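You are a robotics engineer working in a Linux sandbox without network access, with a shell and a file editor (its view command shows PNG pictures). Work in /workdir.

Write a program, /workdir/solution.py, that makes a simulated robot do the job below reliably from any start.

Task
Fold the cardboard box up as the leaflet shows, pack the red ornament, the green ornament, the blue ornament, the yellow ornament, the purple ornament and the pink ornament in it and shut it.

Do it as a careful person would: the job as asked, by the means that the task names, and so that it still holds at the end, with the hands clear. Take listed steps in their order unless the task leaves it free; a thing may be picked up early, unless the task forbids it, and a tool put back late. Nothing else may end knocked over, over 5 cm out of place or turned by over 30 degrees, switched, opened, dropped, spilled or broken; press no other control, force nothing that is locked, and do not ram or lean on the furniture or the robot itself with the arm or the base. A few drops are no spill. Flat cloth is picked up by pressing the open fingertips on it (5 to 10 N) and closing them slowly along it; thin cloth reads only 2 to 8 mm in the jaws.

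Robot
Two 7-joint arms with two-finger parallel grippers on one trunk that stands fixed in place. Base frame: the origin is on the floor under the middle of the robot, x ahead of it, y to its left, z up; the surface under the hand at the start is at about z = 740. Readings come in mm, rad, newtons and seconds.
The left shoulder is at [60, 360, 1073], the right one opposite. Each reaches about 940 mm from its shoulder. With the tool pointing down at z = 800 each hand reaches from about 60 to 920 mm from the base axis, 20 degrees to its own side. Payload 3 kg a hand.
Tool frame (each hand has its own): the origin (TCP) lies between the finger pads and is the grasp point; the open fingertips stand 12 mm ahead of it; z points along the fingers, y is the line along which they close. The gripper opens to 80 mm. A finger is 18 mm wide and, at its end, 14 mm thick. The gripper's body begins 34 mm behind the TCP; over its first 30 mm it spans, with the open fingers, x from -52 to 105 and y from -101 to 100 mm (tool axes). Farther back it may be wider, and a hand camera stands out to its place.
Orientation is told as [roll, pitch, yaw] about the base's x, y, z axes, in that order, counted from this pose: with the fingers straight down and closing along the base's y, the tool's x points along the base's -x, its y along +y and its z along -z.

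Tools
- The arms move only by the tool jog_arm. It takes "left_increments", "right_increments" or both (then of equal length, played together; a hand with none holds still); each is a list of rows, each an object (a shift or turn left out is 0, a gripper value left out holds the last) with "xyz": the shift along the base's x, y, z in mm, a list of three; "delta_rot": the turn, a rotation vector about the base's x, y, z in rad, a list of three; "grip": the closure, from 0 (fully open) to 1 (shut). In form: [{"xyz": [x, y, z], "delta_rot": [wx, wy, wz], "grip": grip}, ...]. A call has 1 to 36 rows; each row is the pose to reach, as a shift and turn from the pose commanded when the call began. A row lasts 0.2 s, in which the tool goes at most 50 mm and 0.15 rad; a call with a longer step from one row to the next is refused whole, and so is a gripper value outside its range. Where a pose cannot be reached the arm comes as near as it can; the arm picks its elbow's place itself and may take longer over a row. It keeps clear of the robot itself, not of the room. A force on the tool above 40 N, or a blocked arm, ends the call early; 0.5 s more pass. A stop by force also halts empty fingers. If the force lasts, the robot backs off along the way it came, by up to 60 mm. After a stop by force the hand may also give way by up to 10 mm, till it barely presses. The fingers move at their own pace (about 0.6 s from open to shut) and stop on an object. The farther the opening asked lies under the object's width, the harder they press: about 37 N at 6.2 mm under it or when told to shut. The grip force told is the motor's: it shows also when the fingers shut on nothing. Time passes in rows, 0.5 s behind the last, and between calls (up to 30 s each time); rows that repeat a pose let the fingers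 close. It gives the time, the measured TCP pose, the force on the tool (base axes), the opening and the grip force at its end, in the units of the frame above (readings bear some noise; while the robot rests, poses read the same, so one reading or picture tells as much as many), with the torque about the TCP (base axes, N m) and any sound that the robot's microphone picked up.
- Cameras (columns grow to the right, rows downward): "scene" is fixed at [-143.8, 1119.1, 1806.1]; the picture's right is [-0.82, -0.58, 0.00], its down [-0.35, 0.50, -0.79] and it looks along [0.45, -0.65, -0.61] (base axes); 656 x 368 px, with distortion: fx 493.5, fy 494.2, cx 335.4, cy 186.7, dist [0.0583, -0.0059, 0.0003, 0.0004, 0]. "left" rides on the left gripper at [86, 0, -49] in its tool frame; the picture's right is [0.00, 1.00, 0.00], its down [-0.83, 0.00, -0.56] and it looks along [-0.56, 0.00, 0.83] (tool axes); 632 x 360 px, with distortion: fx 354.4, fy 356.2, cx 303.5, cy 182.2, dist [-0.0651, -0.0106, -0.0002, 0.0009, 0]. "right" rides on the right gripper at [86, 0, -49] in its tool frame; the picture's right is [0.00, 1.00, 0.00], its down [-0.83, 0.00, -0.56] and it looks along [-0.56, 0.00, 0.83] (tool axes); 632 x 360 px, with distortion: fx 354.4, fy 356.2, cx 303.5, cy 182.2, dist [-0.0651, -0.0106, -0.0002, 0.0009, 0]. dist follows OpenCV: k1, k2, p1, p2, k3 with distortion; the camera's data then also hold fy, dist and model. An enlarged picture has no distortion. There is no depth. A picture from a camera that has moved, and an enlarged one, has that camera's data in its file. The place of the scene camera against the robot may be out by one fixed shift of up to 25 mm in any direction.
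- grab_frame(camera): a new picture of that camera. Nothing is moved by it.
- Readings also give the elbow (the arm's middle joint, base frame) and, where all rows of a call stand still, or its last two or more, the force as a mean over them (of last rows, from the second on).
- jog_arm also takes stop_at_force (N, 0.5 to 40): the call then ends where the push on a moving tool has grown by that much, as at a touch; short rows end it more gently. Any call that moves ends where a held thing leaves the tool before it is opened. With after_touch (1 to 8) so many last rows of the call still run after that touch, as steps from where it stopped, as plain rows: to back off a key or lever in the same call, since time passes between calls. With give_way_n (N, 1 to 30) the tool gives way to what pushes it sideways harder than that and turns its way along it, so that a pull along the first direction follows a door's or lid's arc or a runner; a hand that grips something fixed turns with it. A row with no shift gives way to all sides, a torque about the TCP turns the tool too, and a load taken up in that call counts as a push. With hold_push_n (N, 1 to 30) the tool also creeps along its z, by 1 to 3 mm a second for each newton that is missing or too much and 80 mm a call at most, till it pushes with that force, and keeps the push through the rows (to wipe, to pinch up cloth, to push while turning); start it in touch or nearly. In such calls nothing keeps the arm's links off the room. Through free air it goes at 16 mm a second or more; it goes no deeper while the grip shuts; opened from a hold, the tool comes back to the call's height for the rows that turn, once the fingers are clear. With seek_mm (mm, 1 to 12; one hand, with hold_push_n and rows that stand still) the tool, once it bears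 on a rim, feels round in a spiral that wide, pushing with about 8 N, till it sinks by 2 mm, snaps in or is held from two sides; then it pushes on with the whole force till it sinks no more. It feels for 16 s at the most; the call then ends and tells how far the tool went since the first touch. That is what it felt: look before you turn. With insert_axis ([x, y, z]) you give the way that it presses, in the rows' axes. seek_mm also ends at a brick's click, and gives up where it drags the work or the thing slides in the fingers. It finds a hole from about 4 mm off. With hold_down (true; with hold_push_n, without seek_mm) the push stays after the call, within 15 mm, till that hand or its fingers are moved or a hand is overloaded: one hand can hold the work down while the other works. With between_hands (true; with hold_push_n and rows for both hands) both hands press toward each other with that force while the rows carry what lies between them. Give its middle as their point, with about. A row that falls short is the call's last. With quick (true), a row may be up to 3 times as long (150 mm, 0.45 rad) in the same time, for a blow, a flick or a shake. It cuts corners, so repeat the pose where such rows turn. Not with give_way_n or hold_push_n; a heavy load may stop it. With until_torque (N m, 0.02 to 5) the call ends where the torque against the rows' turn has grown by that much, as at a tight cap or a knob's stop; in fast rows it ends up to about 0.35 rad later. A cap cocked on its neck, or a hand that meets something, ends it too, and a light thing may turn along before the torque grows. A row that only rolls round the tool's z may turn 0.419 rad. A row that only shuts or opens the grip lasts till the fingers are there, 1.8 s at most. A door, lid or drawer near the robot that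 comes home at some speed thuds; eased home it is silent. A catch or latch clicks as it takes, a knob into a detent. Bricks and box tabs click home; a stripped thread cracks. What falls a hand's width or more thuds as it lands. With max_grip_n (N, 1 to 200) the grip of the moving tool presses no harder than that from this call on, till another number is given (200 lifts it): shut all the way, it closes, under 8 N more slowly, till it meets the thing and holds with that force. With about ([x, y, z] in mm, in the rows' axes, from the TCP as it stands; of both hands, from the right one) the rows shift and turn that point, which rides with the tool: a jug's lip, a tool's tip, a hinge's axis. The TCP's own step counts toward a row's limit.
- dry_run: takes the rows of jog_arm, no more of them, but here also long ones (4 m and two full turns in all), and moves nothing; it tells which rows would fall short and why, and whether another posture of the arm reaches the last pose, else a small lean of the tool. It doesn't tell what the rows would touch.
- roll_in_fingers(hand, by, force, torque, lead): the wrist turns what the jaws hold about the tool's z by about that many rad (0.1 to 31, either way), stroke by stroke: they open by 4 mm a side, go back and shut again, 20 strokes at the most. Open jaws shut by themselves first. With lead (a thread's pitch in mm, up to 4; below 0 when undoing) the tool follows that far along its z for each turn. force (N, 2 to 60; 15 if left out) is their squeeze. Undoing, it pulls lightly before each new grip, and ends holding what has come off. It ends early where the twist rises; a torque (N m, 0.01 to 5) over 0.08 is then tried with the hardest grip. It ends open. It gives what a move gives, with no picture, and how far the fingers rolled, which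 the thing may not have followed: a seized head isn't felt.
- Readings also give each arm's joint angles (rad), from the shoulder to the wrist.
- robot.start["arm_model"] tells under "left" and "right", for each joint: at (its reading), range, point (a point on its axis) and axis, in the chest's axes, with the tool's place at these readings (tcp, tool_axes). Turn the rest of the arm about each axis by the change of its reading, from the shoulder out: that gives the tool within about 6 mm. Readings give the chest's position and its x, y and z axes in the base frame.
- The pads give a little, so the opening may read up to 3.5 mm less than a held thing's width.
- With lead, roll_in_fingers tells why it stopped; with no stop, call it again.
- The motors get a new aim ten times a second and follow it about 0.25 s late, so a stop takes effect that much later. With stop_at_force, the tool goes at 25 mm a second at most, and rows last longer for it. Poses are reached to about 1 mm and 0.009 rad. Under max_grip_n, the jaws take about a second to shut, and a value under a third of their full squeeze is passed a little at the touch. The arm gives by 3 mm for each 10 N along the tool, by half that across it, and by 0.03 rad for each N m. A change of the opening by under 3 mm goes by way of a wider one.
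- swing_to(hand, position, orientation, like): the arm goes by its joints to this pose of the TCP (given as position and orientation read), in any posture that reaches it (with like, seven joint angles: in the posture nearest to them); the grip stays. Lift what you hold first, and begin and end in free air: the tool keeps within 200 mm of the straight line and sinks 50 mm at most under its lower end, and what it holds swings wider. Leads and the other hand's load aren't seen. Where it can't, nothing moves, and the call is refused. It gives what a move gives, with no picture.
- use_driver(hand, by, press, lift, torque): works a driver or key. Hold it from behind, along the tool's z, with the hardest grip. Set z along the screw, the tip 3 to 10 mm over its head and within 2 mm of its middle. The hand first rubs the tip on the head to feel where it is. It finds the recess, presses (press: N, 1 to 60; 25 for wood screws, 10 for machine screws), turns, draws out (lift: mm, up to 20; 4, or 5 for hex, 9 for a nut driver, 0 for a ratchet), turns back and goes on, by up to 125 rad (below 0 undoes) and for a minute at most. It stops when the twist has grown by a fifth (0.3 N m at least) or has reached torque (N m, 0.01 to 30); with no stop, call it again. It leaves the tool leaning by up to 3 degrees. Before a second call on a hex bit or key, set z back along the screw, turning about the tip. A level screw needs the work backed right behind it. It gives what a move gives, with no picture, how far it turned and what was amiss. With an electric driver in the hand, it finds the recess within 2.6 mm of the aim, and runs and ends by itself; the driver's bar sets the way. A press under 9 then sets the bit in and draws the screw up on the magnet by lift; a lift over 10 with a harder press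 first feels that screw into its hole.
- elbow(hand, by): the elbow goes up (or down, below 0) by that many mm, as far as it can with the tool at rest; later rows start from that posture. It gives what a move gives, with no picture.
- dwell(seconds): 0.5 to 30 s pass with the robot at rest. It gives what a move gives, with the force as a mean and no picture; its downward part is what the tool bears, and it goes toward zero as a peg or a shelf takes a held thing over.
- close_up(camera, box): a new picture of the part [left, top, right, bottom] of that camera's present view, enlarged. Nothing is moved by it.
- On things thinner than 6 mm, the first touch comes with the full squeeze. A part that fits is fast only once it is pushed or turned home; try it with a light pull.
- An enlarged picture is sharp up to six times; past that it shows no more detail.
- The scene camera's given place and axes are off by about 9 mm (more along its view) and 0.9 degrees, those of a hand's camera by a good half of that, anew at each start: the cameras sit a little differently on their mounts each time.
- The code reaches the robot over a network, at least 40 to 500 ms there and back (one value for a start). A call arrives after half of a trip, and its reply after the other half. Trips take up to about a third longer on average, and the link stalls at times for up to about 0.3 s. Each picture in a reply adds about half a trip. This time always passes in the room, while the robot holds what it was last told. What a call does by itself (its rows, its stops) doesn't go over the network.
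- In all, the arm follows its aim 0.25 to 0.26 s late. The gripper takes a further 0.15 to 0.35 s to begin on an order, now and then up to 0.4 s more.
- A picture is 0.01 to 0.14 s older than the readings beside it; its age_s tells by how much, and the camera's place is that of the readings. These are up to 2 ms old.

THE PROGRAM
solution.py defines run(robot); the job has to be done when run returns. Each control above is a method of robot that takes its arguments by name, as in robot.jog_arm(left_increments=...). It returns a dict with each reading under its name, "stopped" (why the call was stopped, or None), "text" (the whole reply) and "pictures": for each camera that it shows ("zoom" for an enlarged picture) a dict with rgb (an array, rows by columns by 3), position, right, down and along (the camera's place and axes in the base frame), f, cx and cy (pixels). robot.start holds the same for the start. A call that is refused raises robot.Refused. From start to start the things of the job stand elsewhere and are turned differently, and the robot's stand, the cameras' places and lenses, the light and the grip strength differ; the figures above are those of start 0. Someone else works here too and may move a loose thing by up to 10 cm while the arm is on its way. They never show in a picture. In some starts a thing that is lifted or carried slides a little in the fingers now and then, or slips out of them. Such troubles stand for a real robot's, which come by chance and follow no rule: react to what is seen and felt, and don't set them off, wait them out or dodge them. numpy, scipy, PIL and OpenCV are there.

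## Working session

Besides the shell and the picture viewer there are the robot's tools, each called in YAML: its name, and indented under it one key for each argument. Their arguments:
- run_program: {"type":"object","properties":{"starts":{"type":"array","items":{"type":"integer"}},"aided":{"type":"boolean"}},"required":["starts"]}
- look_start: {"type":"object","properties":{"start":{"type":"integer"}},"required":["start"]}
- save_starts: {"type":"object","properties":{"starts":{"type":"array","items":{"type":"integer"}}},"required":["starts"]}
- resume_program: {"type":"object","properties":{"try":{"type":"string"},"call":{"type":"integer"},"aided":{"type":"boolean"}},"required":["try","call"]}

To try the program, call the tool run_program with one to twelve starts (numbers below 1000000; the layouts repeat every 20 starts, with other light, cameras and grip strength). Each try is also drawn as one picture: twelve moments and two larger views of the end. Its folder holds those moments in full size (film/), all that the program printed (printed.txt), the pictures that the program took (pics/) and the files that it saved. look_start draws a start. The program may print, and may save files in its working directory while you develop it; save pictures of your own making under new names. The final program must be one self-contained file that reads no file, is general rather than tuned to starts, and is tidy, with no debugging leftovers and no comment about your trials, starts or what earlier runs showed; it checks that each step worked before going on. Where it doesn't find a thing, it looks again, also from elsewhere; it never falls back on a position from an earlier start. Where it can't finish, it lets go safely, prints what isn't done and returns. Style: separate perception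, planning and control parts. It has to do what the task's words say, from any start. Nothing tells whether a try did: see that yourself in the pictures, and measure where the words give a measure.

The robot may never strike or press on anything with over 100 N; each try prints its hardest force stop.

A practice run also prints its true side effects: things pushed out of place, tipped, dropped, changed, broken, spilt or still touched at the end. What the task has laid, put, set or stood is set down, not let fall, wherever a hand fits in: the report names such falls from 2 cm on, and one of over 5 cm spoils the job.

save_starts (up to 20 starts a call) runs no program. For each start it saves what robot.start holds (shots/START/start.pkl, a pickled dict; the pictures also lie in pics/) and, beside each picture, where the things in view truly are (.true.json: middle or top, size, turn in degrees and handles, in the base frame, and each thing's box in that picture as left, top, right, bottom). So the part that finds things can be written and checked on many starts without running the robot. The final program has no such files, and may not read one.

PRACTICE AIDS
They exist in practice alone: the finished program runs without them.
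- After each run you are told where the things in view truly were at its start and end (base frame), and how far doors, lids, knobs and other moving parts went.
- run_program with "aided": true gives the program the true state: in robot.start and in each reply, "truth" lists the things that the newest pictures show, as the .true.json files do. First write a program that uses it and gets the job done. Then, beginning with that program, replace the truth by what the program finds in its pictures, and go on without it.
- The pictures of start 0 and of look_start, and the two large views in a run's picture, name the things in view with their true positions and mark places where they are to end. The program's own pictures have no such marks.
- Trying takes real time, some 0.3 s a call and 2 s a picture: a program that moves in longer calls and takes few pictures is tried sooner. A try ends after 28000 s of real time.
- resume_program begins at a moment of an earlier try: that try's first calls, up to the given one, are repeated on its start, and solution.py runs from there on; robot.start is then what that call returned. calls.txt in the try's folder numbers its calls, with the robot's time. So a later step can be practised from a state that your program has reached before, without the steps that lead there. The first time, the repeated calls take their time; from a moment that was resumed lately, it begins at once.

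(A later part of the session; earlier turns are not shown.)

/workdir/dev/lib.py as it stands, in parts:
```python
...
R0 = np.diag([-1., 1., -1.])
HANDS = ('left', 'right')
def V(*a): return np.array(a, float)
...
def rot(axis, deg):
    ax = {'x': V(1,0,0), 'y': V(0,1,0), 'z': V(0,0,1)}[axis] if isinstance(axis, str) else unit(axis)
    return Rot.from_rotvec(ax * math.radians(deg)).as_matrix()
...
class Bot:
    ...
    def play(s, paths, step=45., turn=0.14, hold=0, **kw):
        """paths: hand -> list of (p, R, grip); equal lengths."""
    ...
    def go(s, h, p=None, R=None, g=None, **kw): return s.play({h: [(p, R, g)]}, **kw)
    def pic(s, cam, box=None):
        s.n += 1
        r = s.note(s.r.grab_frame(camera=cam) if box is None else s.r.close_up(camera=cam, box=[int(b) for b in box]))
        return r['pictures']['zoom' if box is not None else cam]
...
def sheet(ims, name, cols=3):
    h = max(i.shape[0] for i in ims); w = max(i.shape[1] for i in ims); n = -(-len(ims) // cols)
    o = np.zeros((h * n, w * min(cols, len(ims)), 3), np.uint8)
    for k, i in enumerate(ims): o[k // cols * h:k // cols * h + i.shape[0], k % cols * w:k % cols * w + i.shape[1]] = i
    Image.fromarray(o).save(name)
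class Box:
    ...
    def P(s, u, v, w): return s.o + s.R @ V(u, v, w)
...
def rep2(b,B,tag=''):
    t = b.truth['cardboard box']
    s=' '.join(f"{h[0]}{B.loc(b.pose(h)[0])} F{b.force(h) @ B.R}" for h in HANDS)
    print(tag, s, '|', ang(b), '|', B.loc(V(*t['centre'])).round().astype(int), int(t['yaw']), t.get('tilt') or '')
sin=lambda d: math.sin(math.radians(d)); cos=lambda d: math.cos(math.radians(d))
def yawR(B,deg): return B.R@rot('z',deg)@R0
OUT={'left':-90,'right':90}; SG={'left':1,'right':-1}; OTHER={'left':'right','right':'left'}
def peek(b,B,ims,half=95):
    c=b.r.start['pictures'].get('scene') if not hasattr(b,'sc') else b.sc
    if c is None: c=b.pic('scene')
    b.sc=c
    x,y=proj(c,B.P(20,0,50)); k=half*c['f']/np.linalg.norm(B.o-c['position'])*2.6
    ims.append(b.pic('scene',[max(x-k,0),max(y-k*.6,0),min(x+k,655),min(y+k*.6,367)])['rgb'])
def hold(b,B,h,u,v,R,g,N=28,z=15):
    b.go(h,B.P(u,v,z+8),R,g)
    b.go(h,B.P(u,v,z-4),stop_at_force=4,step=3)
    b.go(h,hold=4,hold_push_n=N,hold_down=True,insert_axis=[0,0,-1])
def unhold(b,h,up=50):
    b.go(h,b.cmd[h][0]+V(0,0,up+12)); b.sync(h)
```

resume_program:
  try: "012_start0"
  call: 11
  aided: true

```text
start 0: the program ran to its end; ended at 481 s after 30 calls; force stops 0; side effects: ornament box is still touched; picture: runs/014_start0/film.png
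truly, at the start (base frame, mm): cardboard box middle [513.0, 139.0, 741.0], turned -89.0 degrees; red ornament middle [434.0, -52.0, 754.0], turned -90.0 degrees; cardboard box inside top [515.0, 139.0, 743.0], turned -89.0 degrees; green ornament middle [434.0, -128.0, 754.0], turned -73.0 degrees; blue ornament middle [510.0, -52.0, 754.0], turned -56.0 degrees; yellow ornament middle [510.0, -128.0, 754.0], turned -39.0 degrees; purple ornament middle [586.0, -52.0, 754.0], turned -22.0 degrees; pink ornament middle [586.0, -128.0, 754.0], turned -5.0 degrees; cardboard box left side middle [512.0, 245.0, 741.0], turned to 0.0 degrees (shut 90.0, open 0.0); cardboard box left front ear middle [422.0, 244.0, 741.0], turned to 0.0 degrees (shut 90.0, open 0.0); cardboard box left back ear middle [600.0, 246.0, 741.0], turned to 0.0 degrees (shut 90.0, open 0.0); blue t-shirt middle [477.0, -310.0, 766.0]; cardboard box front wall middle [424.0, 138.0, 741.0], turned to -0.0 degrees (shut 90.0, open 0.0); cardboard box back wall middle [602.0, 140.0, 741.0], turned to -0.0 degrees (shut 90.0, open 0.0); cardboard box wall top middle [402.0, 138.0, 741.0], turned to -0.0 degrees (shut 90.0, open 0.0); folded red t-shirt middle [713.0, -272.0, 770.0], turned -89.0 degrees
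truly, at the end (base frame, mm): cardboard box middle [516.0, 142.0, 741.0], turned -89.0 degrees; red ornament middle [434.0, -52.0, 754.0], turned -90.0 degrees; cardboard box inside top [518.0, 142.0, 743.0], turned -89.0 degrees; green ornament middle [434.0, -128.0, 754.0], turned -73.0 degrees; cardboard box left side middle [515.0, 232.0, 761.0], turned to 79.9 degrees (shut 90.0, open 0.0); cardboard box right side middle [517.0, 36.0, 742.0], turned to 0.3 degrees (shut 90.0, open 0.0); cardboard box left front ear middle [425.0, 231.0, 761.0], turned to -0.6 degrees (shut 90.0, open 0.0); cardboard box left back ear middle [603.0, 233.0, 760.0], turned to -0.6 degrees (shut 90.0, open 0.0); cardboard box back wall middle [605.0, 143.0, 741.0], turned to 0.1 degrees (shut 90.0, open 0.0); cardboard box front wall middle [427.0, 141.0, 742.0], turned to 0.1 degrees (shut 90.0, open 0.0); cardboard box right back ear middle [605.0, 37.0, 742.0], turned to 0.3 degrees (shut 90.0, open 0.0); cardboard box right front ear middle [428.0, 35.0, 742.0], turned to 0.0 degrees (shut 90.0, open 0.0); cardboard box wall top middle [404.0, 141.0, 742.0], turned to -0.0 degrees (shut 90.0, open 0.0); cardboard box inner wall middle [382.0, 140.0, 742.0], turned to -0.0 degrees (shut 90.0, open 0.0); cardboard box lid middle [688.0, 144.0, 742.0], turned to -0.1 degrees (shut 90.0, open 0.0); cardboard box left lid wing middle [690.0, 241.0, 742.0], turned to -0.0 degrees (shut 90.0, open 0.0)
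truly, parts that move: cardboard box left side turns from 90 (shut) to 0 (open) degrees: 0 at the start, 0 to 134.5 on the way, 79.9 at the end; cardboard box left front ear turns from 90 (shut) to 0 (open) degrees: 0 at the start, -0.7 to 0 on the way, -0.6 at the end; cardboard box left back ear turns from 90 (shut) to 0 (open) degrees: 0 at the start, -0.7 to 0.1 on the way, -0.6 at the end; cardboard box front wall turns from 90 (shut) to 0 (open) degrees: -0 at the start, -0 to 0.1 on the way, 0.1 at the end; cardboard box back wall turns from 90 (shut) to 0 (open) degrees: -0 at the start, -0 to 0.2 on the way, 0.1 at the end; cardboard box wall top turns from 90 (shut) to 0 (open) degrees: -0 at the start, -0 to -0 on the way, -0 at the end; cardboard box right side turns from 90 (shut) to 0 (open) degrees: 0.1 at the start, 0.1 to 0.3 on the way, 0.3 at the end; cardboard box right back ear turns from 90 (shut) to 0 (open) degrees: 0.1 at the start, 0.1 to 0.3 on the way, 0.3 at the end
128 l[ 0.7 78.8 36.6] F[-0.2  4.2  0.4] r[  0.7 -39.6  15. ] F[-5.7 -7.4 27.4] | ls:129 | [0 0 1] -89 
  back l[  0.9 131.4  19.9] F[ 0.1 -0.   0.5] r[  0.9 -39.5  15. ] F[-4.3 -6.3 27.6] | ls:67 | [0 0 1] -89 
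128 l[ 0.9 77.2 36.3] F[-0.7  2.2  2.6] r[  0.9 -39.4  15. ] F[-5.  -5.6 27.6] | ls:132 | [0 0 1] -89 
wait l[ 1.  77.  36.1] F[0.1 3.  1.7] r[  1.  -39.3  15. ] F[-4.2 -5.  27.7] | ls:132 | [0 0 1] -89 
  back l[  0.5 117.4  33.7] F[ 0.3  0.1 -0.6] r[  1.  -39.5  15. ] F[-4.8 -5.2 27.7] | ls:78 | [0 1 1] -89 
128 l[ 0.4 76.8 35.6] F[-0.7  3.4  1.2] r[  1.  -39.4  15. ] F[-4.6 -5.8 27.9] | ls:133 | [0 1 1] -89 
wait l[ 0.5 76.7 35.5] F[1.1 4.1 2.2] r[  1.2 -39.3  15. ] F[-4.  -4.9 26.8] | ls:134 | [0 1 1] -89 
  back l[  0.4 110.3  38.3] F[ 0.6  0.3 -0.2] r[  1.2 -39.3  15. ] F[-2.9 -4.9 27.5] | ls:79 | [0 1 1] -89 
128 l[ 0.8 77.6 35.5] F[-0.3  3.9  1.5] r[  1.3 -39.2  15. ] F[-3.  -4.5 27.6] | ls:133 | [0 1 1] -89 
wait l[ 0.9 77.6 35.6] F[-0.7  2.5  1.4] r[  1.5 -39.1  15. ] F[-3.2 -5.  26.1] | ls:133 | [0 1 1] -89 
  back l[  0.8 109.9  38.2] F[0.5 0.9 0.7] r[  1.5 -39.   15. ] F[-2.5 -4.2 27.3] | ls:79 | [0 1 1] -89 
128 l[ 1.  77.7 35.7] F[0.3 3.3 1.7] r[  1.5 -39.   15. ] F[-3.5 -4.7 26.3] | ls:133 | [0 1 1] -89 
wait l[ 1.3 77.7 36.1] F[-1.   3.2  0.8] r[  1.6 -38.7  14.9] F[-1.3 -3.  26.5] | ls:132 | [1 1 1] -89 
  back l[  0.6 109.6  38.2] F[ 0.8 -0.6  0.8] r[  1.6 -38.6  14.9] F[-1.4 -4.6 28.6] | ls:79 | [1 1 1] -89 
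128 l[-0.4 77.5 35. ] F[0.4 4.  2.4] r[  1.6 -38.6  14.9] F[-1.8 -4.3 27.9] | ls:134 | [1 1 1] -89 
wait l[-0.3 77.4 35.2] F[-0.4  2.9  2.1] r[  1.9 -38.4  14.9] F[ 0.1 -2.8 28.5] | lbe:0 lfe:0 ls:134 | [1 1 1] -89 
  back l[  0.6 109.5  37.5] F[ 0.7 -0.1 -0.3] r[  1.9 -38.4  14.9] F[ 0.2 -2.6 28.8] | lbe:0 lfe:0 ls:80 | [1 1 1] -89 
rest l[  0.7 109.5  37.5] F[-0.6  0.3  0.1] r[  2.2 -37.8  14.9] F[ 0.8 -1.8 28.4] | ls:79 | [1 2 1] -89
```

```bash
cd /workdir
cat >> dev/lib.py <<'EOF'
def reB(b,B):
    t=b.truth['cardboard box']; B.o=V(t['centre'][0],t['centre'][1],740); B.R=rot('z',t['yaw']+90)
def tp(B,R,pt,u,v,w,g=None): return (B.P(u,v,w)-R@V(*pt),R,g)
def resume(b,**kw):
    """after a resume: round the measured tool poses' grips"""
    for h in HANDS:
        if b.grip[h]>.97: b.grip[h]=1.
        if b.grip[h]<.03: b.grip[h]=0.
EOF
cat > dev/st.py <<'EOF'
def sides(b,B):
    def both(pts,**kw):
        return b.play({h:[tp(B,B.R@rot('x',SG[h]*t)@rot('z',OUT[h])@R0,(-9,0,12),0,SG[h]*v,w,.4) for v,w,t in pts] for h in HANDS},**kw)
    both([(130,120,8),(130,12,8)]); both([(130,-.3,8)],step=4,hold=1); rep2(b,B)
    both([(118,0,8)],step=3,hold=1); rep2(b,B)
    arc=lambda a,r: (86.5+r*cos(a),(r+(38.5-r)*max(0,1-a/40))*sin(a),8*max(0,1-a/60))
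    both([arc(a,31.5) for a in (4,8,12)],hold=1); rep2(b,B,12)
    both([arc(a,32.5) for a in (16,20,25)],hold=1); rep2(b,B,25)
    both([arc(a,34.5) for a in range(30,71,5)],hold=1); rep2(b,B,70)
    both([(102,46,0),(128,46,0),(128,8,0)],step=14,hold=1); rep2(b,B,'rel')
    def at(a):
        if a<90: return (86.5+38.5*cos(a)+1.4*sin(a),max(1,1.4+38.5*sin(a)-11),0)
        return (86.5+28*cos(a)+1.4*sin(a),1.4+28*sin(a)-1.4*cos(a),0)
    both([at(a) for a in np.linspace(30,136,14)],hold=20); rep2(b,B,'over')
    both([at(a) for a in np.linspace(125,65,5)]+[(106,70,0)]); rep2(b,B,'back')
def ear(b,B,h,e,top=158,lean=10):
    s=SG[h]; R=yawR(B,OUT[h])
    def at(a,z=24,r=30):
        d=V(e*cos(a),-s*sin(a)); n=V(e*sin(a),s*cos(a))
        p=V(e*66,s*(86.5+20*sin(lean)))+r*d+n*(1.4+14*abs(n[0])+9*abs(n[1])); return B.P(p[0],p[1],z)
    b.play({h:[(at(-20,80),R,1),(at(-20),)]},hold=1)
    b.play({h:[(at(a),) for a in np.linspace(-5,top,17)]},hold=20); rep2(b,B,'ear')
    b.play({h:[(at(a),) for a in np.linspace(top-15,75,5)]+[(at(75,80),)]}); rep2(b,B,'rel')
EOF
cat > dev/e5.py <<'EOF'
def run(robot):
    b=Bot(robot); B=Box(b); ims=[]
    b.go('left',B.P(0,0,300),B.R@rot('y',30)@R0); b.pic('left'); b.go('left',B.P(0,140,200))
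    sides(b,B); reB(b,B)
    b.play({'right':[(B.P(100,-50,80),None,0)],'left':[(B.P(-100,110,80),None,1)]})
    hold(b,B,'right',100,-50,yawR(B,90),0,N=20); ear(b,B,'left',-1)
    unhold(b,'right'); b.play({'left':[(B.P(0,100,80),None,0),(B.P(100,50,80),None,0)],'right':[(B.P(0,-110,80),None,1),(B.P(-100,-110,80),None,1)]})
    reB(b,B); hold(b,B,'left',100,50,yawR(B,-90),0,N=20); ear(b,B,'right',-1)
    unhold(b,'left')
    b.play({'left':[(B.P(0,200,200),yawR(B,0),1)],'right':[(B.P(0,-200,200),yawR(B,0))]})
    peek(b,B,ims); rep2(b,B); sheet(ims,'s.png',2)
EOF
./mk dev/st.py dev/e5.py
```

```text
(no output)
```

run_program:
  starts: [0]
  aided: true

```text
start 0: the program ran to its end; ended at 58 s after 30 calls; force stops 3, the hardest at 54 N; side effects: none; picture: runs/015_start0/film.png
truly, at the start (base frame, mm): cardboard box middle [513.0, 139.0, 741.0], turned -89.0 degrees; red ornament middle [434.0, -52.0, 754.0], turned -90.0 degrees; cardboard box inside top [515.0, 139.0, 743.0], turned -89.0 degrees; green ornament middle [434.0, -128.0, 754.0], turned -73.0 degrees; blue ornament middle [510.0, -52.0, 754.0], turned -56.0 degrees; yellow ornament middle [510.0, -128.0, 754.0], turned -39.0 degrees; purple ornament middle [586.0, -52.0, 754.0], turned -22.0 degrees; pink ornament middle [586.0, -128.0, 754.0], turned -5.0 degrees; cardboard box left side middle [512.0, 245.0, 741.0], turned to 0.0 degrees (shut 90.0, open 0.0); cardboard box left front ear middle [422.0, 244.0, 741.0], turned to 0.0 degrees (shut 90.0, open 0.0); cardboard box left back ear middle [600.0, 246.0, 741.0], turned to 0.0 degrees (shut 90.0, open 0.0); blue t-shirt middle [477.0, -310.0, 766.0]; cardboard box front wall middle [424.0, 138.0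, 741.0], turned to -0.0 degrees (shut 90.0, open 0.0); cardboard box back wall middle [602.0, 140.0, 741.0], turned to -0.0 degrees (shut 90.0, open 0.0); cardboard box wall top middle [402.0, 138.0, 741.0], turned to -0.0 degrees (shut 90.0, open 0.0); folded red t-shirt middle [713.0, -272.0, 770.0], turned -89.0 degrees
truly, at the end (base frame, mm): cardboard box middle [543.0, 106.0, 742.0], turned -90.0 degrees; red ornament middle [434.0, -52.0, 754.0], turned -90.0 degrees; cardboard box inside top [545.0, 106.0, 743.0], turned -90.0 degrees; green ornament middle [434.0, -128.0, 754.0], turned -73.0 degrees; blue ornament middle [510.0, -52.0, 754.0], turned -56.0 degrees; yellow ornament middle [510.0, -128.0, 754.0], turned -39.0 degrees; purple ornament middle [586.0, -52.0, 754.0], turned -22.0 degrees; pink ornament middle [586.0, -128.0, 754.0], turned -5.0 degrees; drying board middle [510.0, -90.0, 743.0], turned -90.0 degrees; cardboard box left side middle [543.0, 198.0, 761.0], turned to 74.8 degrees (shut 90.0, open 0.0); cardboard box right side middle [543.0, 16.0, 761.0], turned to 77.4 degrees (shut 90.0, open 0.0); cardboard box left front ear middle [454.0, 193.0, 762.0], turned to 12.3 degrees (shut 90.0, open 0.0); green t-shirt middle [501.0, 434.0, 766.0]; cardboard box right back ear middle [631.0, 15.0, 760.0], turned to -1.0 degrees (shut 90.0, open 0.0); cardboard box left back ear middle [631.0, 198.0, 760.0], turned to -0.6 degrees (shut 90.0, open 0.0); cardboard box right front ear middle [454.0, 23.0, 763.0], turned to 17.1 degrees (shut 90.0, open 0.0)
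truly, parts that move: cardboard box left side turns from 90 (shut) to 0 (open) degrees: 0 at the start, 0 to 131.7 on the way, 74.8 at the end; cardboard box left front ear turns from 90 (shut) to 0 (open) degrees: 0 at the start, 0 to 12.4 on the way, 12.3 at the end; cardboard box left back ear turns from 90 (shut) to 0 (open) degrees: 0 at the start, -0.6 to 0 on the way, -0.6 at the end; cardboard box front wall turns from 90 (shut) to 0 (open) degrees: -0 at the start, -6 to -0 on the way, -5.8 at the end; cardboard box back wall turns from 90 (shut) to 0 (open) degrees: -0 at the start, -0.3 to 1.4 on the way, 1.4 at the end; cardboard box wall top turns from 90 (shut) to 0 (open) degrees: -0 at the start, -0 to 2.8 on the way, 2.7 at the end; cardboard box right side turns from 90 (shut) to 0 (open) degrees: 0 at the start, -0.1 to 135.6 on the way, 77.4 at the end; cardboard box right back ear turns from 90 (shut) to 0 (open) degrees: 0 at the start, -1.6 to 0.1 on the way, -1 at the end
 l[  0.7 137.4  13.4] F[-0.  -1.2  2.4] r[   0.1 -137.2   13.4] F[ 0.2 -0.7  1. ] |  | [0 0 1] -89 
 l[  0.1 132.3  13.7] F[ 0.  17.9  2.5] r[   1.4 -132.    13.7] F[ -1.  -17.3   6.4] |  | [0 0 1] -89 
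12 l[ -0.5 132.   18.5] F[-0.2 17.7 -0.2] r[   1.2 -132.7   17.4] F[  0.6 -17.2  -0.2] | ls:5 rs:4 | [0 0 3] -89 
25 l[ -0.5 132.   26.3] F[-0.5 21.1  0. ] r[   1.6 -133.2   24.9] F[  0.8 -20.5   0. ] | ls:7 rs:7 | [ 0 -1  9] -89 1
70 l[ -0.6 110.9  48.7] F[-5.4 10.3 12.8] r[   1.3 -108.4   50.3] F[ 0.4 -7.5 10.2] | ls:66 rs:72 | [ 0 -1  1] -89 
rel l[ -1.  137.2  20.5] F[-0.2 -0.5 -0.2] r[  -0.6 -136.6   20.4] F[ 0.3 -0.2  0.1] | ls:30 rs:34 | [ 0 -1  2] -89 
over l[-0.2 77.1 35.4] F[0.2 2.7 3. ] r[  0.8 -77.1  35.1] F[ 1.1 -3.9  2.2] | ls:131 rbe:-1 rfe:-1 rs:135 | [ 0 -1  1] -89 
back l[  1.1 115.5  81.9] F[-0.6  0.6  0.1] r[  -0.6 -114.5   81.8] F[-0.2 -0.4  0.7] | ls:74 rbe:-1 rfe:-1 rs:77 | [ 0 -1  1] -89 
  # 15 stopped in row 4 (right hand): touch
  # 18 stopped in row 17 (left hand): the force on the tool passed its limit at 47 N (the readings are from after the stop); the commanded pose is now the measured one
ear l[-64.   64.1  28.4] F[0.3 0.7 0.9] r[112.  -56.   15.8] F[-0.1 -2.3  7.3] | lfe:12 ls:86 rbe:-1 rfe:-1 rs:77 wt:0 | [ 28 -36   1] -89 
rel l[-90.5  66.3  77.2] F[ 0.   0.4 -0.8] r[111.2 -55.3  15.5] F[ 0.6 -0.3  0.1] | lfe:12 ls:74 rbe:-1 rfe:-1 rs:77 wt:0 | [ 27 -40   2] -88 
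  # 23 stopped in row 4 (left hand): touch
  # 26 stopped in row 12 (right hand): the force on the tool passed its limit at 54 N (the readings are from after the stop); the commanded pose is now the measured one
ear l[105.4  55.   15.5] F[-5.7  2.8 10.9] r[-97.5 -65.5  30.5] F[-3.4 -1.1  2.3] | bw:1 fw:-4 iw:1 lfe:12 ls:74 rbe:-1 rfe:36 rs:98 wt:0 | [ 1 13  3] -92 1
  # 27 stopped in row 2 (right hand): the force on the tool passed its limit at 40 N (the readings are from after the stop); the commanded pose is now the measured one
rel l[105.6  55.1  15.5] F[-0.6  0.9  3.1] r[-96.6 -64.1  30.1] F[-7.  -4.   3.9] | bw:1 fw:-6 iw:1 lfe:12 ls:74 rbe:-1 rfe:36 rs:100 wt:2 | [ 1 15  3] -92 1
 l[ -1.1 200.6 202.1] F[0.3 0.1 0.4] r[   2.3 -200.3  199.7] F[-0.  -1.1 -0.8] | bw:1 fw:-5 iw:1 lfe:12 ls:74 rbe:-1 rfe:17 rs:77 wt:2 | [2 8 2] -90
```

```bash
cd /workdir; python3 - <<'EOF'
s=open('dev/st.py').read()
i=s.index('def ear(')
s=s[:i]+'''def ear(b,B,h,e,top=160,dbg=False):
    s=SG[h]; R=yawR(B,OUT[h])
    def at(a,w=7):
        d=V(e*cos(a),-s*sin(a)); n=V(e*sin(a),s*cos(a))
        r,k=(39,1) if a<=90 else (21+(a-90)*.1,-1)
        p=V(e*66,s*87.5)+r*d+n*1.4+V(e*14,s*9*k); return B.P(p[0],p[1],w+12)
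    b.play({h:[(at(-25,65),R,1),(at(-25),)]},hold=1)
    if dbg:
        for a in (0,15,30,60,90,120): b.play({h:[(at(a),)]},step=5,hold=1); rep2(b,B,a)
    b.play({h:[(at(a),) for a in np.linspace(125 if dbg else -5,top,5 if dbg else 15)]},hold=22); rep2(b,B,'ear')
    b.play({h:[(at(a),) for a in np.linspace(top-15,80,4)]+[(at(80,65),)]}); rep2(b,B,'rel')
'''
open('dev/st.py','w').write(s)
s=open('dev/e5.py').read()
s=s.replace("""    b.go('left',B.P(0,0,300),B.R@rot('y',30)@R0); b.pic('left'); b.go('left',B.P(0,140,200))
    sides(b,B); reB(b,B)
    b.play({'right':[(B.P(100,-50,80),None,0)],'left':[(B.P(-100,110,80),None,1)]})
    hold(b,B,'right',100,-50,yawR(B,90),0,N=20); ear(b,B,'left',-1)""","""    resume(b); ear(b,B,'left',-1,dbg=True)""")
open('dev/e7.py','w').write(s)
EOF
./mk dev/st.py dev/e7.py; sed -n 14,17p runs/015_start0/calls.txt
```

```text
14 30.2 s jog_arm
15 31.8 s jog_arm
16 33.4 s jog_arm
17 34.8 s jog_arm
```

resume_program:
  try: "015_start0"
  call: 16
  aided: true

```text
start 0: the program ran to its end; ended at 74 s after 22 calls; force stops 0; side effects: none; picture: runs/016_start0/film.png
truly, at the start (base frame, mm): cardboard box middle [513.0, 139.0, 741.0], turned -89.0 degrees; red ornament middle [434.0, -52.0, 754.0], turned -90.0 degrees; cardboard box inside top [515.0, 139.0, 743.0], turned -89.0 degrees; green ornament middle [434.0, -128.0, 754.0], turned -73.0 degrees; blue ornament middle [510.0, -52.0, 754.0], turned -56.0 degrees; yellow ornament middle [510.0, -128.0, 754.0], turned -39.0 degrees; purple ornament middle [586.0, -52.0, 754.0], turned -22.0 degrees; pink ornament middle [586.0, -128.0, 754.0], turned -5.0 degrees; cardboard box left side middle [512.0, 245.0, 741.0], turned to 0.0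 degrees (shut 90.0, open 0.0); cardboard box left front ear middle [422.0, 244.0, 741.0], turned to 0.0 degrees (shut 90.0, open 0.0); cardboard box left back ear middle [600.0, 246.0, 741.0], turned to 0.0 degrees (shut 90.0, open 0.0); blue t-shirt middle [477.0, -310.0, 766.0]; cardboard box front wall middle [424.0, 138.0, 741.0], turned to -0.0 degrees (shut 90.0, open 0.0); cardboard box back wall middle [602.0, 140.0, 741.0], turned to -0.0 degrees (shut 90.0, open 0.0); cardboard box wall top middle [402.0, 138.0, 741.0], turned to -0.0 degrees (shut 90.0, open 0.0); folded red t-shirt middle [713.0, -272.0, 770.0], turned -89.0 degrees
truly, at the end (base frame, mm): cardboard box middle [516.0, 139.0, 742.0], turned -89.0 degrees; red ornament middle [434.0, -52.0, 754.0], turned -90.0 degrees; cardboard box inside top [518.0, 139.0, 743.0], turned -89.0 degrees; green ornament middle [434.0, -128.0, 754.0], turned -73.0 degrees; blue ornament middle [510.0, -52.0, 754.0], turned -56.0 degrees; yellow ornament middle [510.0, -128.0, 754.0], turned -39.0 degrees; purple ornament middle [586.0, -52.0, 754.0], turned -22.0 degrees; pink ornament middle [586.0, -128.0, 754.0], turned -5.0 degrees; drying board middle [510.0, -90.0, 743.0], turned -90.0 degrees; cardboard box right side middle [517.0, 47.0, 760.0], turned to 73.7 degrees (shut 90.0, open 0.0); green t-shirt middle [501.0, 434.0, 766.0]; cardboard box left side middle [515.0, 233.0, 760.0], turned to 67.3 degrees (shut 90.0, open 0.0); cardboard box right front ear middle [452.0, 70.0, 767.0], turned to 90.9 degrees (shut 90.0, open 0.0); cream tray middle [510.0, 435.0, 760.0], turned -90.0 degrees; cardboard box right back ear middle [605.0, 48.0, 760.0], turned to -0.2 degrees (shut 90.0, open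 0.0); cardboard box left front ear middle [449.0, 210.0, 769.0], turned to 89.4 degrees (shut 90.0, open 0.0)
truly, parts that move: cardboard box left side turns from 90 (shut) to 0 (open) degrees: 0 at the start, 0 to 131.5 on the way, 67.3 at the end; cardboard box left front ear turns from 90 (shut) to 0 (open) degrees: 0 at the start, 0 to 155 on the way, 89.4 at the end; cardboard box left back ear turns from 90 (shut) to 0 (open) degrees: 0 at the start, 0 to 0.1 on the way, 0 at the end; cardboard box front wall turns from 90 (shut) to 0 (open) degrees: -0 at the start, -0 to -0 on the way, 0 at the end; cardboard box back wall turns from 90 (shut) to 0 (open) degrees: -0 at the start, -0.3 to 0.2 on the way, -0 at the end; cardboard box wall top turns from 90 (shut) to 0 (open) degrees: -0 at the start, -0 to -0 on the way, -0 at the end; cardboard box right side turns from 90 (shut) to 0 (open) degrees: 0 at the start, 0 to 134.4 on the way, 73.7 at the end; cardboard box right back ear turns from 90 (shut) to 0 (open) degrees: 0 at the start, -0.2 to 0.1 on the way, -0.2 at the end
0 l[-118.8   97.3   18.6] F[0.5 1.9 0.7] r[ 99.  -49.4  15. ] F[-4.6 -4.8 20.1] | lfe:11 ls:74 rs:76 | [1 0 1] -89 
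15 l[-117.9   87.9   19. ] F[-0.1  1.7  0.2] r[ 99.2 -49.7  15. ] F[-5.2 -4.3 19.9] | lfe:20 ls:74 rs:76 | [1 0 1] -89 
30 l[-114.9   77.9   18.8] F[-1.5  0.3  0.8] r[ 99.2 -49.6  15. ] F[-3.8 -4.2 19.7] | lfe:35 ls:74 rs:76 | [1 0 1] -89 
60 l[-100.6   64.    18.6] F[-0.8 -0.4  1.6] r[ 99.3 -49.6  15. ] F[-4.6 -4.7 19.6] | lfe:67 ls:74 rs:76 | [1 0 1] -89 
90 l[-81.6  58.6  19.6] F[-0.6  0.5  0.9] r[ 99.3 -49.6  15. ] F[-4.3 -3.2 19.1] | lfe:110 ls:88 rs:76 | [1 0 1] -89 
120 l[-68.6  57.1  20. ] F[-0.4  0.4  1. ] r[ 99.4 -49.5  15. ] F[-4.6 -4.  19.3] | lfe:128 ls:78 rs:76 | [1 0 1] -89 
ear l[-53.3  67.9  19.1] F[-0.9 -1.1 -0.1] r[ 99.6 -49.4  15. ] F[-2.6 -3.1 18.8] | lfe:155 ls:67 rs:76 | [1 0 1] -89 
rel l[-89.9  59.3  75.9] F[ 0.3  0.3 -0.1] r[ 99.6 -49.3  15. ] F[-2.8 -3.9 18.2] | lfe:89 ls:67 rs:76 | [1 0 1] -89 
  # 13 stopped in row 4 (left hand): touch
ear l[101.   48.9  15.1] F[-4.  2. 20.] r[-55.8 -67.   21.2] F[ 0.   0.8 -0.5] | lfe:89 ls:67 rfe:156 rs:75 | [0 0 1] -89 
  # 18 right hand out of reach, approached as far as the arm can: row 6 (row 6: the arm would meet the other arm; short by 18.0 mm and 0.0 rad)
rel l[101.1  48.8  15.1] F[-5.4  2.2 21.1] r[-89.5 -57.6  60.7] F[-1.3  0.8 -0.9] | lfe:89 ls:67 rfe:90 rs:75 | [0 0 1] -89 
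 l[  2.6 198.6 200.6] F[ 0.2 -0.5 -0.3] r[  -0.8 -200.9  184.5] F[0.2 0.3 0.6] | lfe:89 ls:67 rfe:90 rs:73 | [0 0 2] -89
```

```bash
cd /workdir && cat mk && cat dev/lib.py && cat dev/st.py && cat dev/e7.py && ls runs dev
```

```text
#!/bin/bash
cd /workdir; cat dev/lib.py "$@" > solution.py; python3 -m py_compile solution.py
import json, math, pickle
import numpy as np, cv2
from PIL import Image
from scipy.spatial.transform import Rotation as Rot, Slerp
np.set_printoptions(precision=1, suppress=True, linewidth=200)
R0 = np.diag([-1., 1., -1.])
HANDS = ('left', 'right')
def V(*a): return np.array(a, float)
def unit(v): v = np.asarray(v, float); return v / np.linalg.norm(v)
def rot(axis, deg):
    ax = {'x': V(1,0,0), 'y': V(0,1,0), 'z': V(0,0,1)}[axis] if isinstance(axis, str) else unit(axis)
    return Rot.from_rotvec(ax * math.radians(deg)).as_matrix()
CAM_P = V(86, 0, -49)
CAM_R = np.array([[0,1,0],[-0.8268,0,-0.5625],[-0.5625,0,0.8268]]).T
def look_pose(eye, target, down):
    a = unit(np.array(target) - eye); r = unit(np.cross(down, a)); d = np.cross(a, r)
    R = np.stack([r, d, a], 1) @ CAM_R.T
    return np.array(eye) - R @ CAM_P, R
class Bot:
    def __init__(s, robot):
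        s.r = robot; s.last = robot.start; s.cmd = {}; s.grip = {}; s.truth = {}; s.n = 0
        s.note(robot.start)
        for h in HANDS:
            s.sync(h); s.grip[h] = float(np.clip(1 - s.last[h + '_opening'] / 80, 0, 1))
    def note(s, r):
        if 'left_position' in r: s.last = r
        for t in r.get('truth') or []: s.truth[t['name']] = t
        return r
    def pose(s, h):
        return V(*s.last[h + '_position']), Rot.from_euler('xyz', s.last[h + '_orientation']).as_matrix() @ R0
    def force(s, h): return V(*s.last[h + '_wrist_force'])
    def sync(s, h): s.cmd[h] = s.pose(h)
    def play(s, paths, step=45., turn=0.14, hold=0, **kw):
        """paths: hand -> list of (p, R, grip); equal lengths."""
        rows = {h: [] for h in paths}; prev = {h: (*s.cmd[h], s.grip[h]) for h in paths}
        for i in range(len(next(iter(paths.values())))):
            nxt = {}
            for h in paths:
                w = list(paths[h][i]) + [None] * 2
                nxt[h] = tuple(prev[h][k] if w[k] is None else w[k] for k in range(3))
            n = 1
            for h in paths:
                n = max(n, math.ceil(np.linalg.norm(nxt[h][0] - prev[h][0]) / step), math.ceil(Rot.from_matrix(nxt[h][1] @ prev[h][1].T).magnitude() / turn))
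            for h in paths:
                rv = Rot.from_matrix(nxt[h][1] @ prev[h][1].T).as_rotvec()
                for k in range(1, n + 1):
                    rows[h].append((prev[h][0] + (nxt[h][0] - prev[h][0]) * k / n, Rot.from_rotvec(rv * k / n).as_matrix() @ prev[h][1], nxt[h][2]))
            prev = nxt
        for h in paths: rows[h] += [rows[h][-1]] * hold
        N = len(next(iter(rows.values())))
        for a in range(0, N, 36):
            args = {}
            for h in paths:
                p0, Q0 = s.cmd[h]
                args[h + '_increments'] = [{'xyz': (p - p0).tolist(), 'delta_rot': Rot.from_matrix(Q @ Q0.T).as_rotvec().tolist(), 'grip': float(g)} for p, Q, g in rows[h][a:a + 36]]
            r = s.note(s.r.jog_arm(**args, **kw)); s.n += 1
            for h in paths:
                p, Q, g = rows[h][a:a + 36][-1]; s.cmd[h] = (p, Q); s.grip[h] = g
            txt = [l for l in r['text'].split('\n') if not l.startswith(('left_', 'right_', 'chest', 'clock', 'left joints', 'right joints', 'stops so far'))]
            if txt: print('  #', s.n, ' | '.join(txt).replace('the force on the tool changed by as much as was asked; the commanded pose now lies on the row\'s line, as far along as the tool got','touch')[:200])
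            if r['stopped']:
                for h in paths: s.sync(h)
                return r
        return r
    def go(s, h, p=None, R=None, g=None, **kw): return s.play({h: [(p, R, g)]}, **kw)
    def pic(s, cam, box=None):
        s.n += 1
        r = s.note(s.r.grab_frame(camera=cam) if box is None else s.r.close_up(camera=cam, box=[int(b) for b in box]))
        return r['pictures']['zoom' if box is not None else cam]
def proj(c, P):
    d = np.asarray(P) - c['position']; z = d @ c['along']; x = d @ c['right'] / z; y = d @ c['down'] / z
    if 'dist' in c:
        k1, k2, p1, p2, k3 = c['dist']; r2 = x*x + y*y; g = 1 + k1*r2 + k2*r2*r2
        x, y = x*g + 2*p1*x*y + p2*(r2 + 2*x*x), y*g + p1*(r2 + 2*y*y) + 2*p2*x*y
    return np.stack([x*c['f'] + c['cx'], y*c.get('fy', c['f']) + c['cy']], -1)
def sheet(ims, name, cols=3):
    h = max(i.shape[0] for i in ims); w = max(i.shape[1] for i in ims); n = -(-len(ims) // cols)
    o = np.zeros((h * n, w * min(cols, len(ims)), 3), np.uint8)
    for k, i in enumerate(ims): o[k // cols * h:k // cols * h + i.shape[0], k % cols * w:k % cols * w + i.shape[1]] = i
    Image.fromarray(o).save(name)
class Box:
    def __init__(s, b):
        t = b.truth['cardboard box']; s.o = V(t['centre'][0], t['centre'][1], 740); s.R = rot('z', t['yaw'] + 90)
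    def P(s, u, v, w): return s.o + s.R @ V(u, v, w)
    def loc(s, p): return (p - s.o) @ s.R
def ang(b):
    return ' '.join(''.join(w[0] for w in k.split()[2:]) + ':%d' % t['now'] for k, t in sorted(b.truth.items()) if 'now' in t and abs(t['now']) > 0.6)
def rep(b, B, h, tag=''):
    t = b.truth['cardboard box']
    print(tag, h[0], B.loc(b.cmd[h][0]), 'e', (b.pose(h)[0] - b.cmd[h][0]) @ B.R, 'F', b.force(h) @ B.R, 'o', b.last[h + '_opening'], '|', ang(b), '|', B.loc(V(*t['centre'])).round().astype(int), int(t['yaw']), t.get('tilt') or '')
def rep2(b,B,tag=''):
    t = b.truth['cardboard box']
    s=' '.join(f"{h[0]}{B.loc(b.pose(h)[0])} F{b.force(h) @ B.R}" for h in HANDS)
    print(tag, s, '|', ang(b), '|', B.loc(V(*t['centre'])).round().astype(int), int(t['yaw']), t.get('tilt') or '')
sin=lambda d: math.sin(math.radians(d)); cos=lambda d: math.cos(math.radians(d))
def yawR(B,deg): return B.R@rot('z',deg)@R0
OUT={'left':-90,'right':90}; SG={'left':1,'right':-1}; OTHER={'left':'right','right':'left'}
def peek(b,B,ims,half=95):
    c=b.r.start['pictures'].get('scene') if not hasattr(b,'sc') else b.sc
    if c is None: c=b.pic('scene')
    b.sc=c
    x,y=proj(c,B.P(20,0,50)); k=half*c['f']/np.linalg.norm(B.o-c['position'])*2.6
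    ims.append(b.pic('scene',[max(x-k,0),max(y-k*.6,0),min(x+k,655),min(y+k*.6,367)])['rgb'])
def hold(b,B,h,u,v,R,g,N=28,z=15):
    b.go(h,B.P(u,v,z+8),R,g)
    b.go(h,B.P(u,v,z-4),stop_at_force=4,step=3)
    b.go(h,hold=4,hold_push_n=N,hold_down=True,insert_axis=[0,0,-1])
def unhold(b,h,up=50):
    b.go(h,b.cmd[h][0]+V(0,0,up+12)); b.sync(h)
def reB(b,B):
    t=b.truth['cardboard box']; B.o=V(t['centre'][0],t['centre'][1],740); B.R=rot('z',t['yaw']+90)
def tp(B,R,pt,u,v,w,g=None): return (B.P(u,v,w)-R@V(*pt),R,g)
def resume(b,**kw):
    """after a resume: round the measured tool poses' grips"""
    for h in HANDS:
        if b.grip[h]>.97: b.grip[h]=1.
        if b.grip[h]<.03: b.grip[h]=0.
def sides(b,B):
    def both(pts,**kw):
        return b.play({h:[tp(B,B.R@rot('x',SG[h]*t)@rot('z',OUT[h])@R0,(-9,0,12),0,SG[h]*v,w,.4) for v,w,t in pts] for h in HANDS},**kw)
    both([(130,120,8),(130,12,8)]); both([(130,-.3,8)],step=4,hold=1); rep2(b,B)
    both([(118,0,8)],step=3,hold=1); rep2(b,B)
    arc=lambda a,r: (86.5+r*cos(a),(r+(38.5-r)*max(0,1-a/40))*sin(a),8*max(0,1-a/60))
    both([arc(a,31.5) for a in (4,8,12)],hold=1); rep2(b,B,12)
    both([arc(a,32.5) for a in (16,20,25)],hold=1); rep2(b,B,25)
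    both([arc(a,34.5) for a in range(30,71,5)],hold=1); rep2(b,B,70)
    both([(102,46,0),(128,46,0),(128,8,0)],step=14,hold=1); rep2(b,B,'rel')
    def at(a):
        if a<90: return (86.5+38.5*cos(a)+1.4*sin(a),max(1,1.4+38.5*sin(a)-11),0)
        return (86.5+28*cos(a)+1.4*sin(a),1.4+28*sin(a)-1.4*cos(a),0)
    both([at(a) for a in np.linspace(30,136,14)],hold=20); rep2(b,B,'over')
    both([at(a) for a in np.linspace(125,65,5)]+[(106,70,0)]); rep2(b,B,'back')
def ear(b,B,h,e,top=160,dbg=False):
    s=SG[h]; R=yawR(B,OUT[h])
    def at(a,w=7):
        d=V(e*cos(a),-s*sin(a)); n=V(e*sin(a),s*cos(a))
        r,k=(39,1) if a<=90 else (21+(a-90)*.1,-1)
        p=V(e*66,s*87.5)+r*d+n*1.4+V(e*14,s*9*k); return B.P(p[0],p[1],w+12)
    b.play({h:[(at(-25,65),R,1),(at(-25),)]},hold=1)
    if dbg:
        for a in (0,15,30,60,90,120): b.play({h:[(at(a),)]},step=5,hold=1); rep2(b,B,a)
    b.play({h:[(at(a),) for a in np.linspace(125 if dbg else -5,top,5 if dbg else 15)]},hold=22); rep2(b,B,'ear')
    b.play({h:[(at(a),) for a in np.linspace(top-15,80,4)]+[(at(80,65),)]}); rep2(b,B,'rel')
def run(robot):
    b=Bot(robot); B=Box(b); ims=[]
    resume(b); ear(b,B,'left',-1,dbg=True)
    unhold(b,'right'); b.play({'left':[(B.P(0,100,80),None,0),(B.P(100,50,80),None,0)],'right':[(B.P(0,-110,80),None,1),(B.P(-100,-110,80),None,1)]})
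    reB(b,B); hold(b,B,'left',100,50,yawR(B,-90),0,N=20); ear(b,B,'right',-1)
    unhold(b,'left')
    b.play({'left':[(B.P(0,200,200),yawR(B,0),1)],'right':[(B.P(0,-200,200),yawR(B,0))]})
    peek(b,B,ims); rep2(b,B); sheet(ims,'s.png',2)
dev:
e1.py
e2.py
e3.py
e4.py
e5.py
e6.py
e7.py
lib.py
st.py

runs:
002_start2
003_start2
004_start0
005_start0
006_start0
007_start0
008_start0
009_start0
010_start0
011_start0
012_start0
013_start0
014_start0
015_start0
016_start0
```

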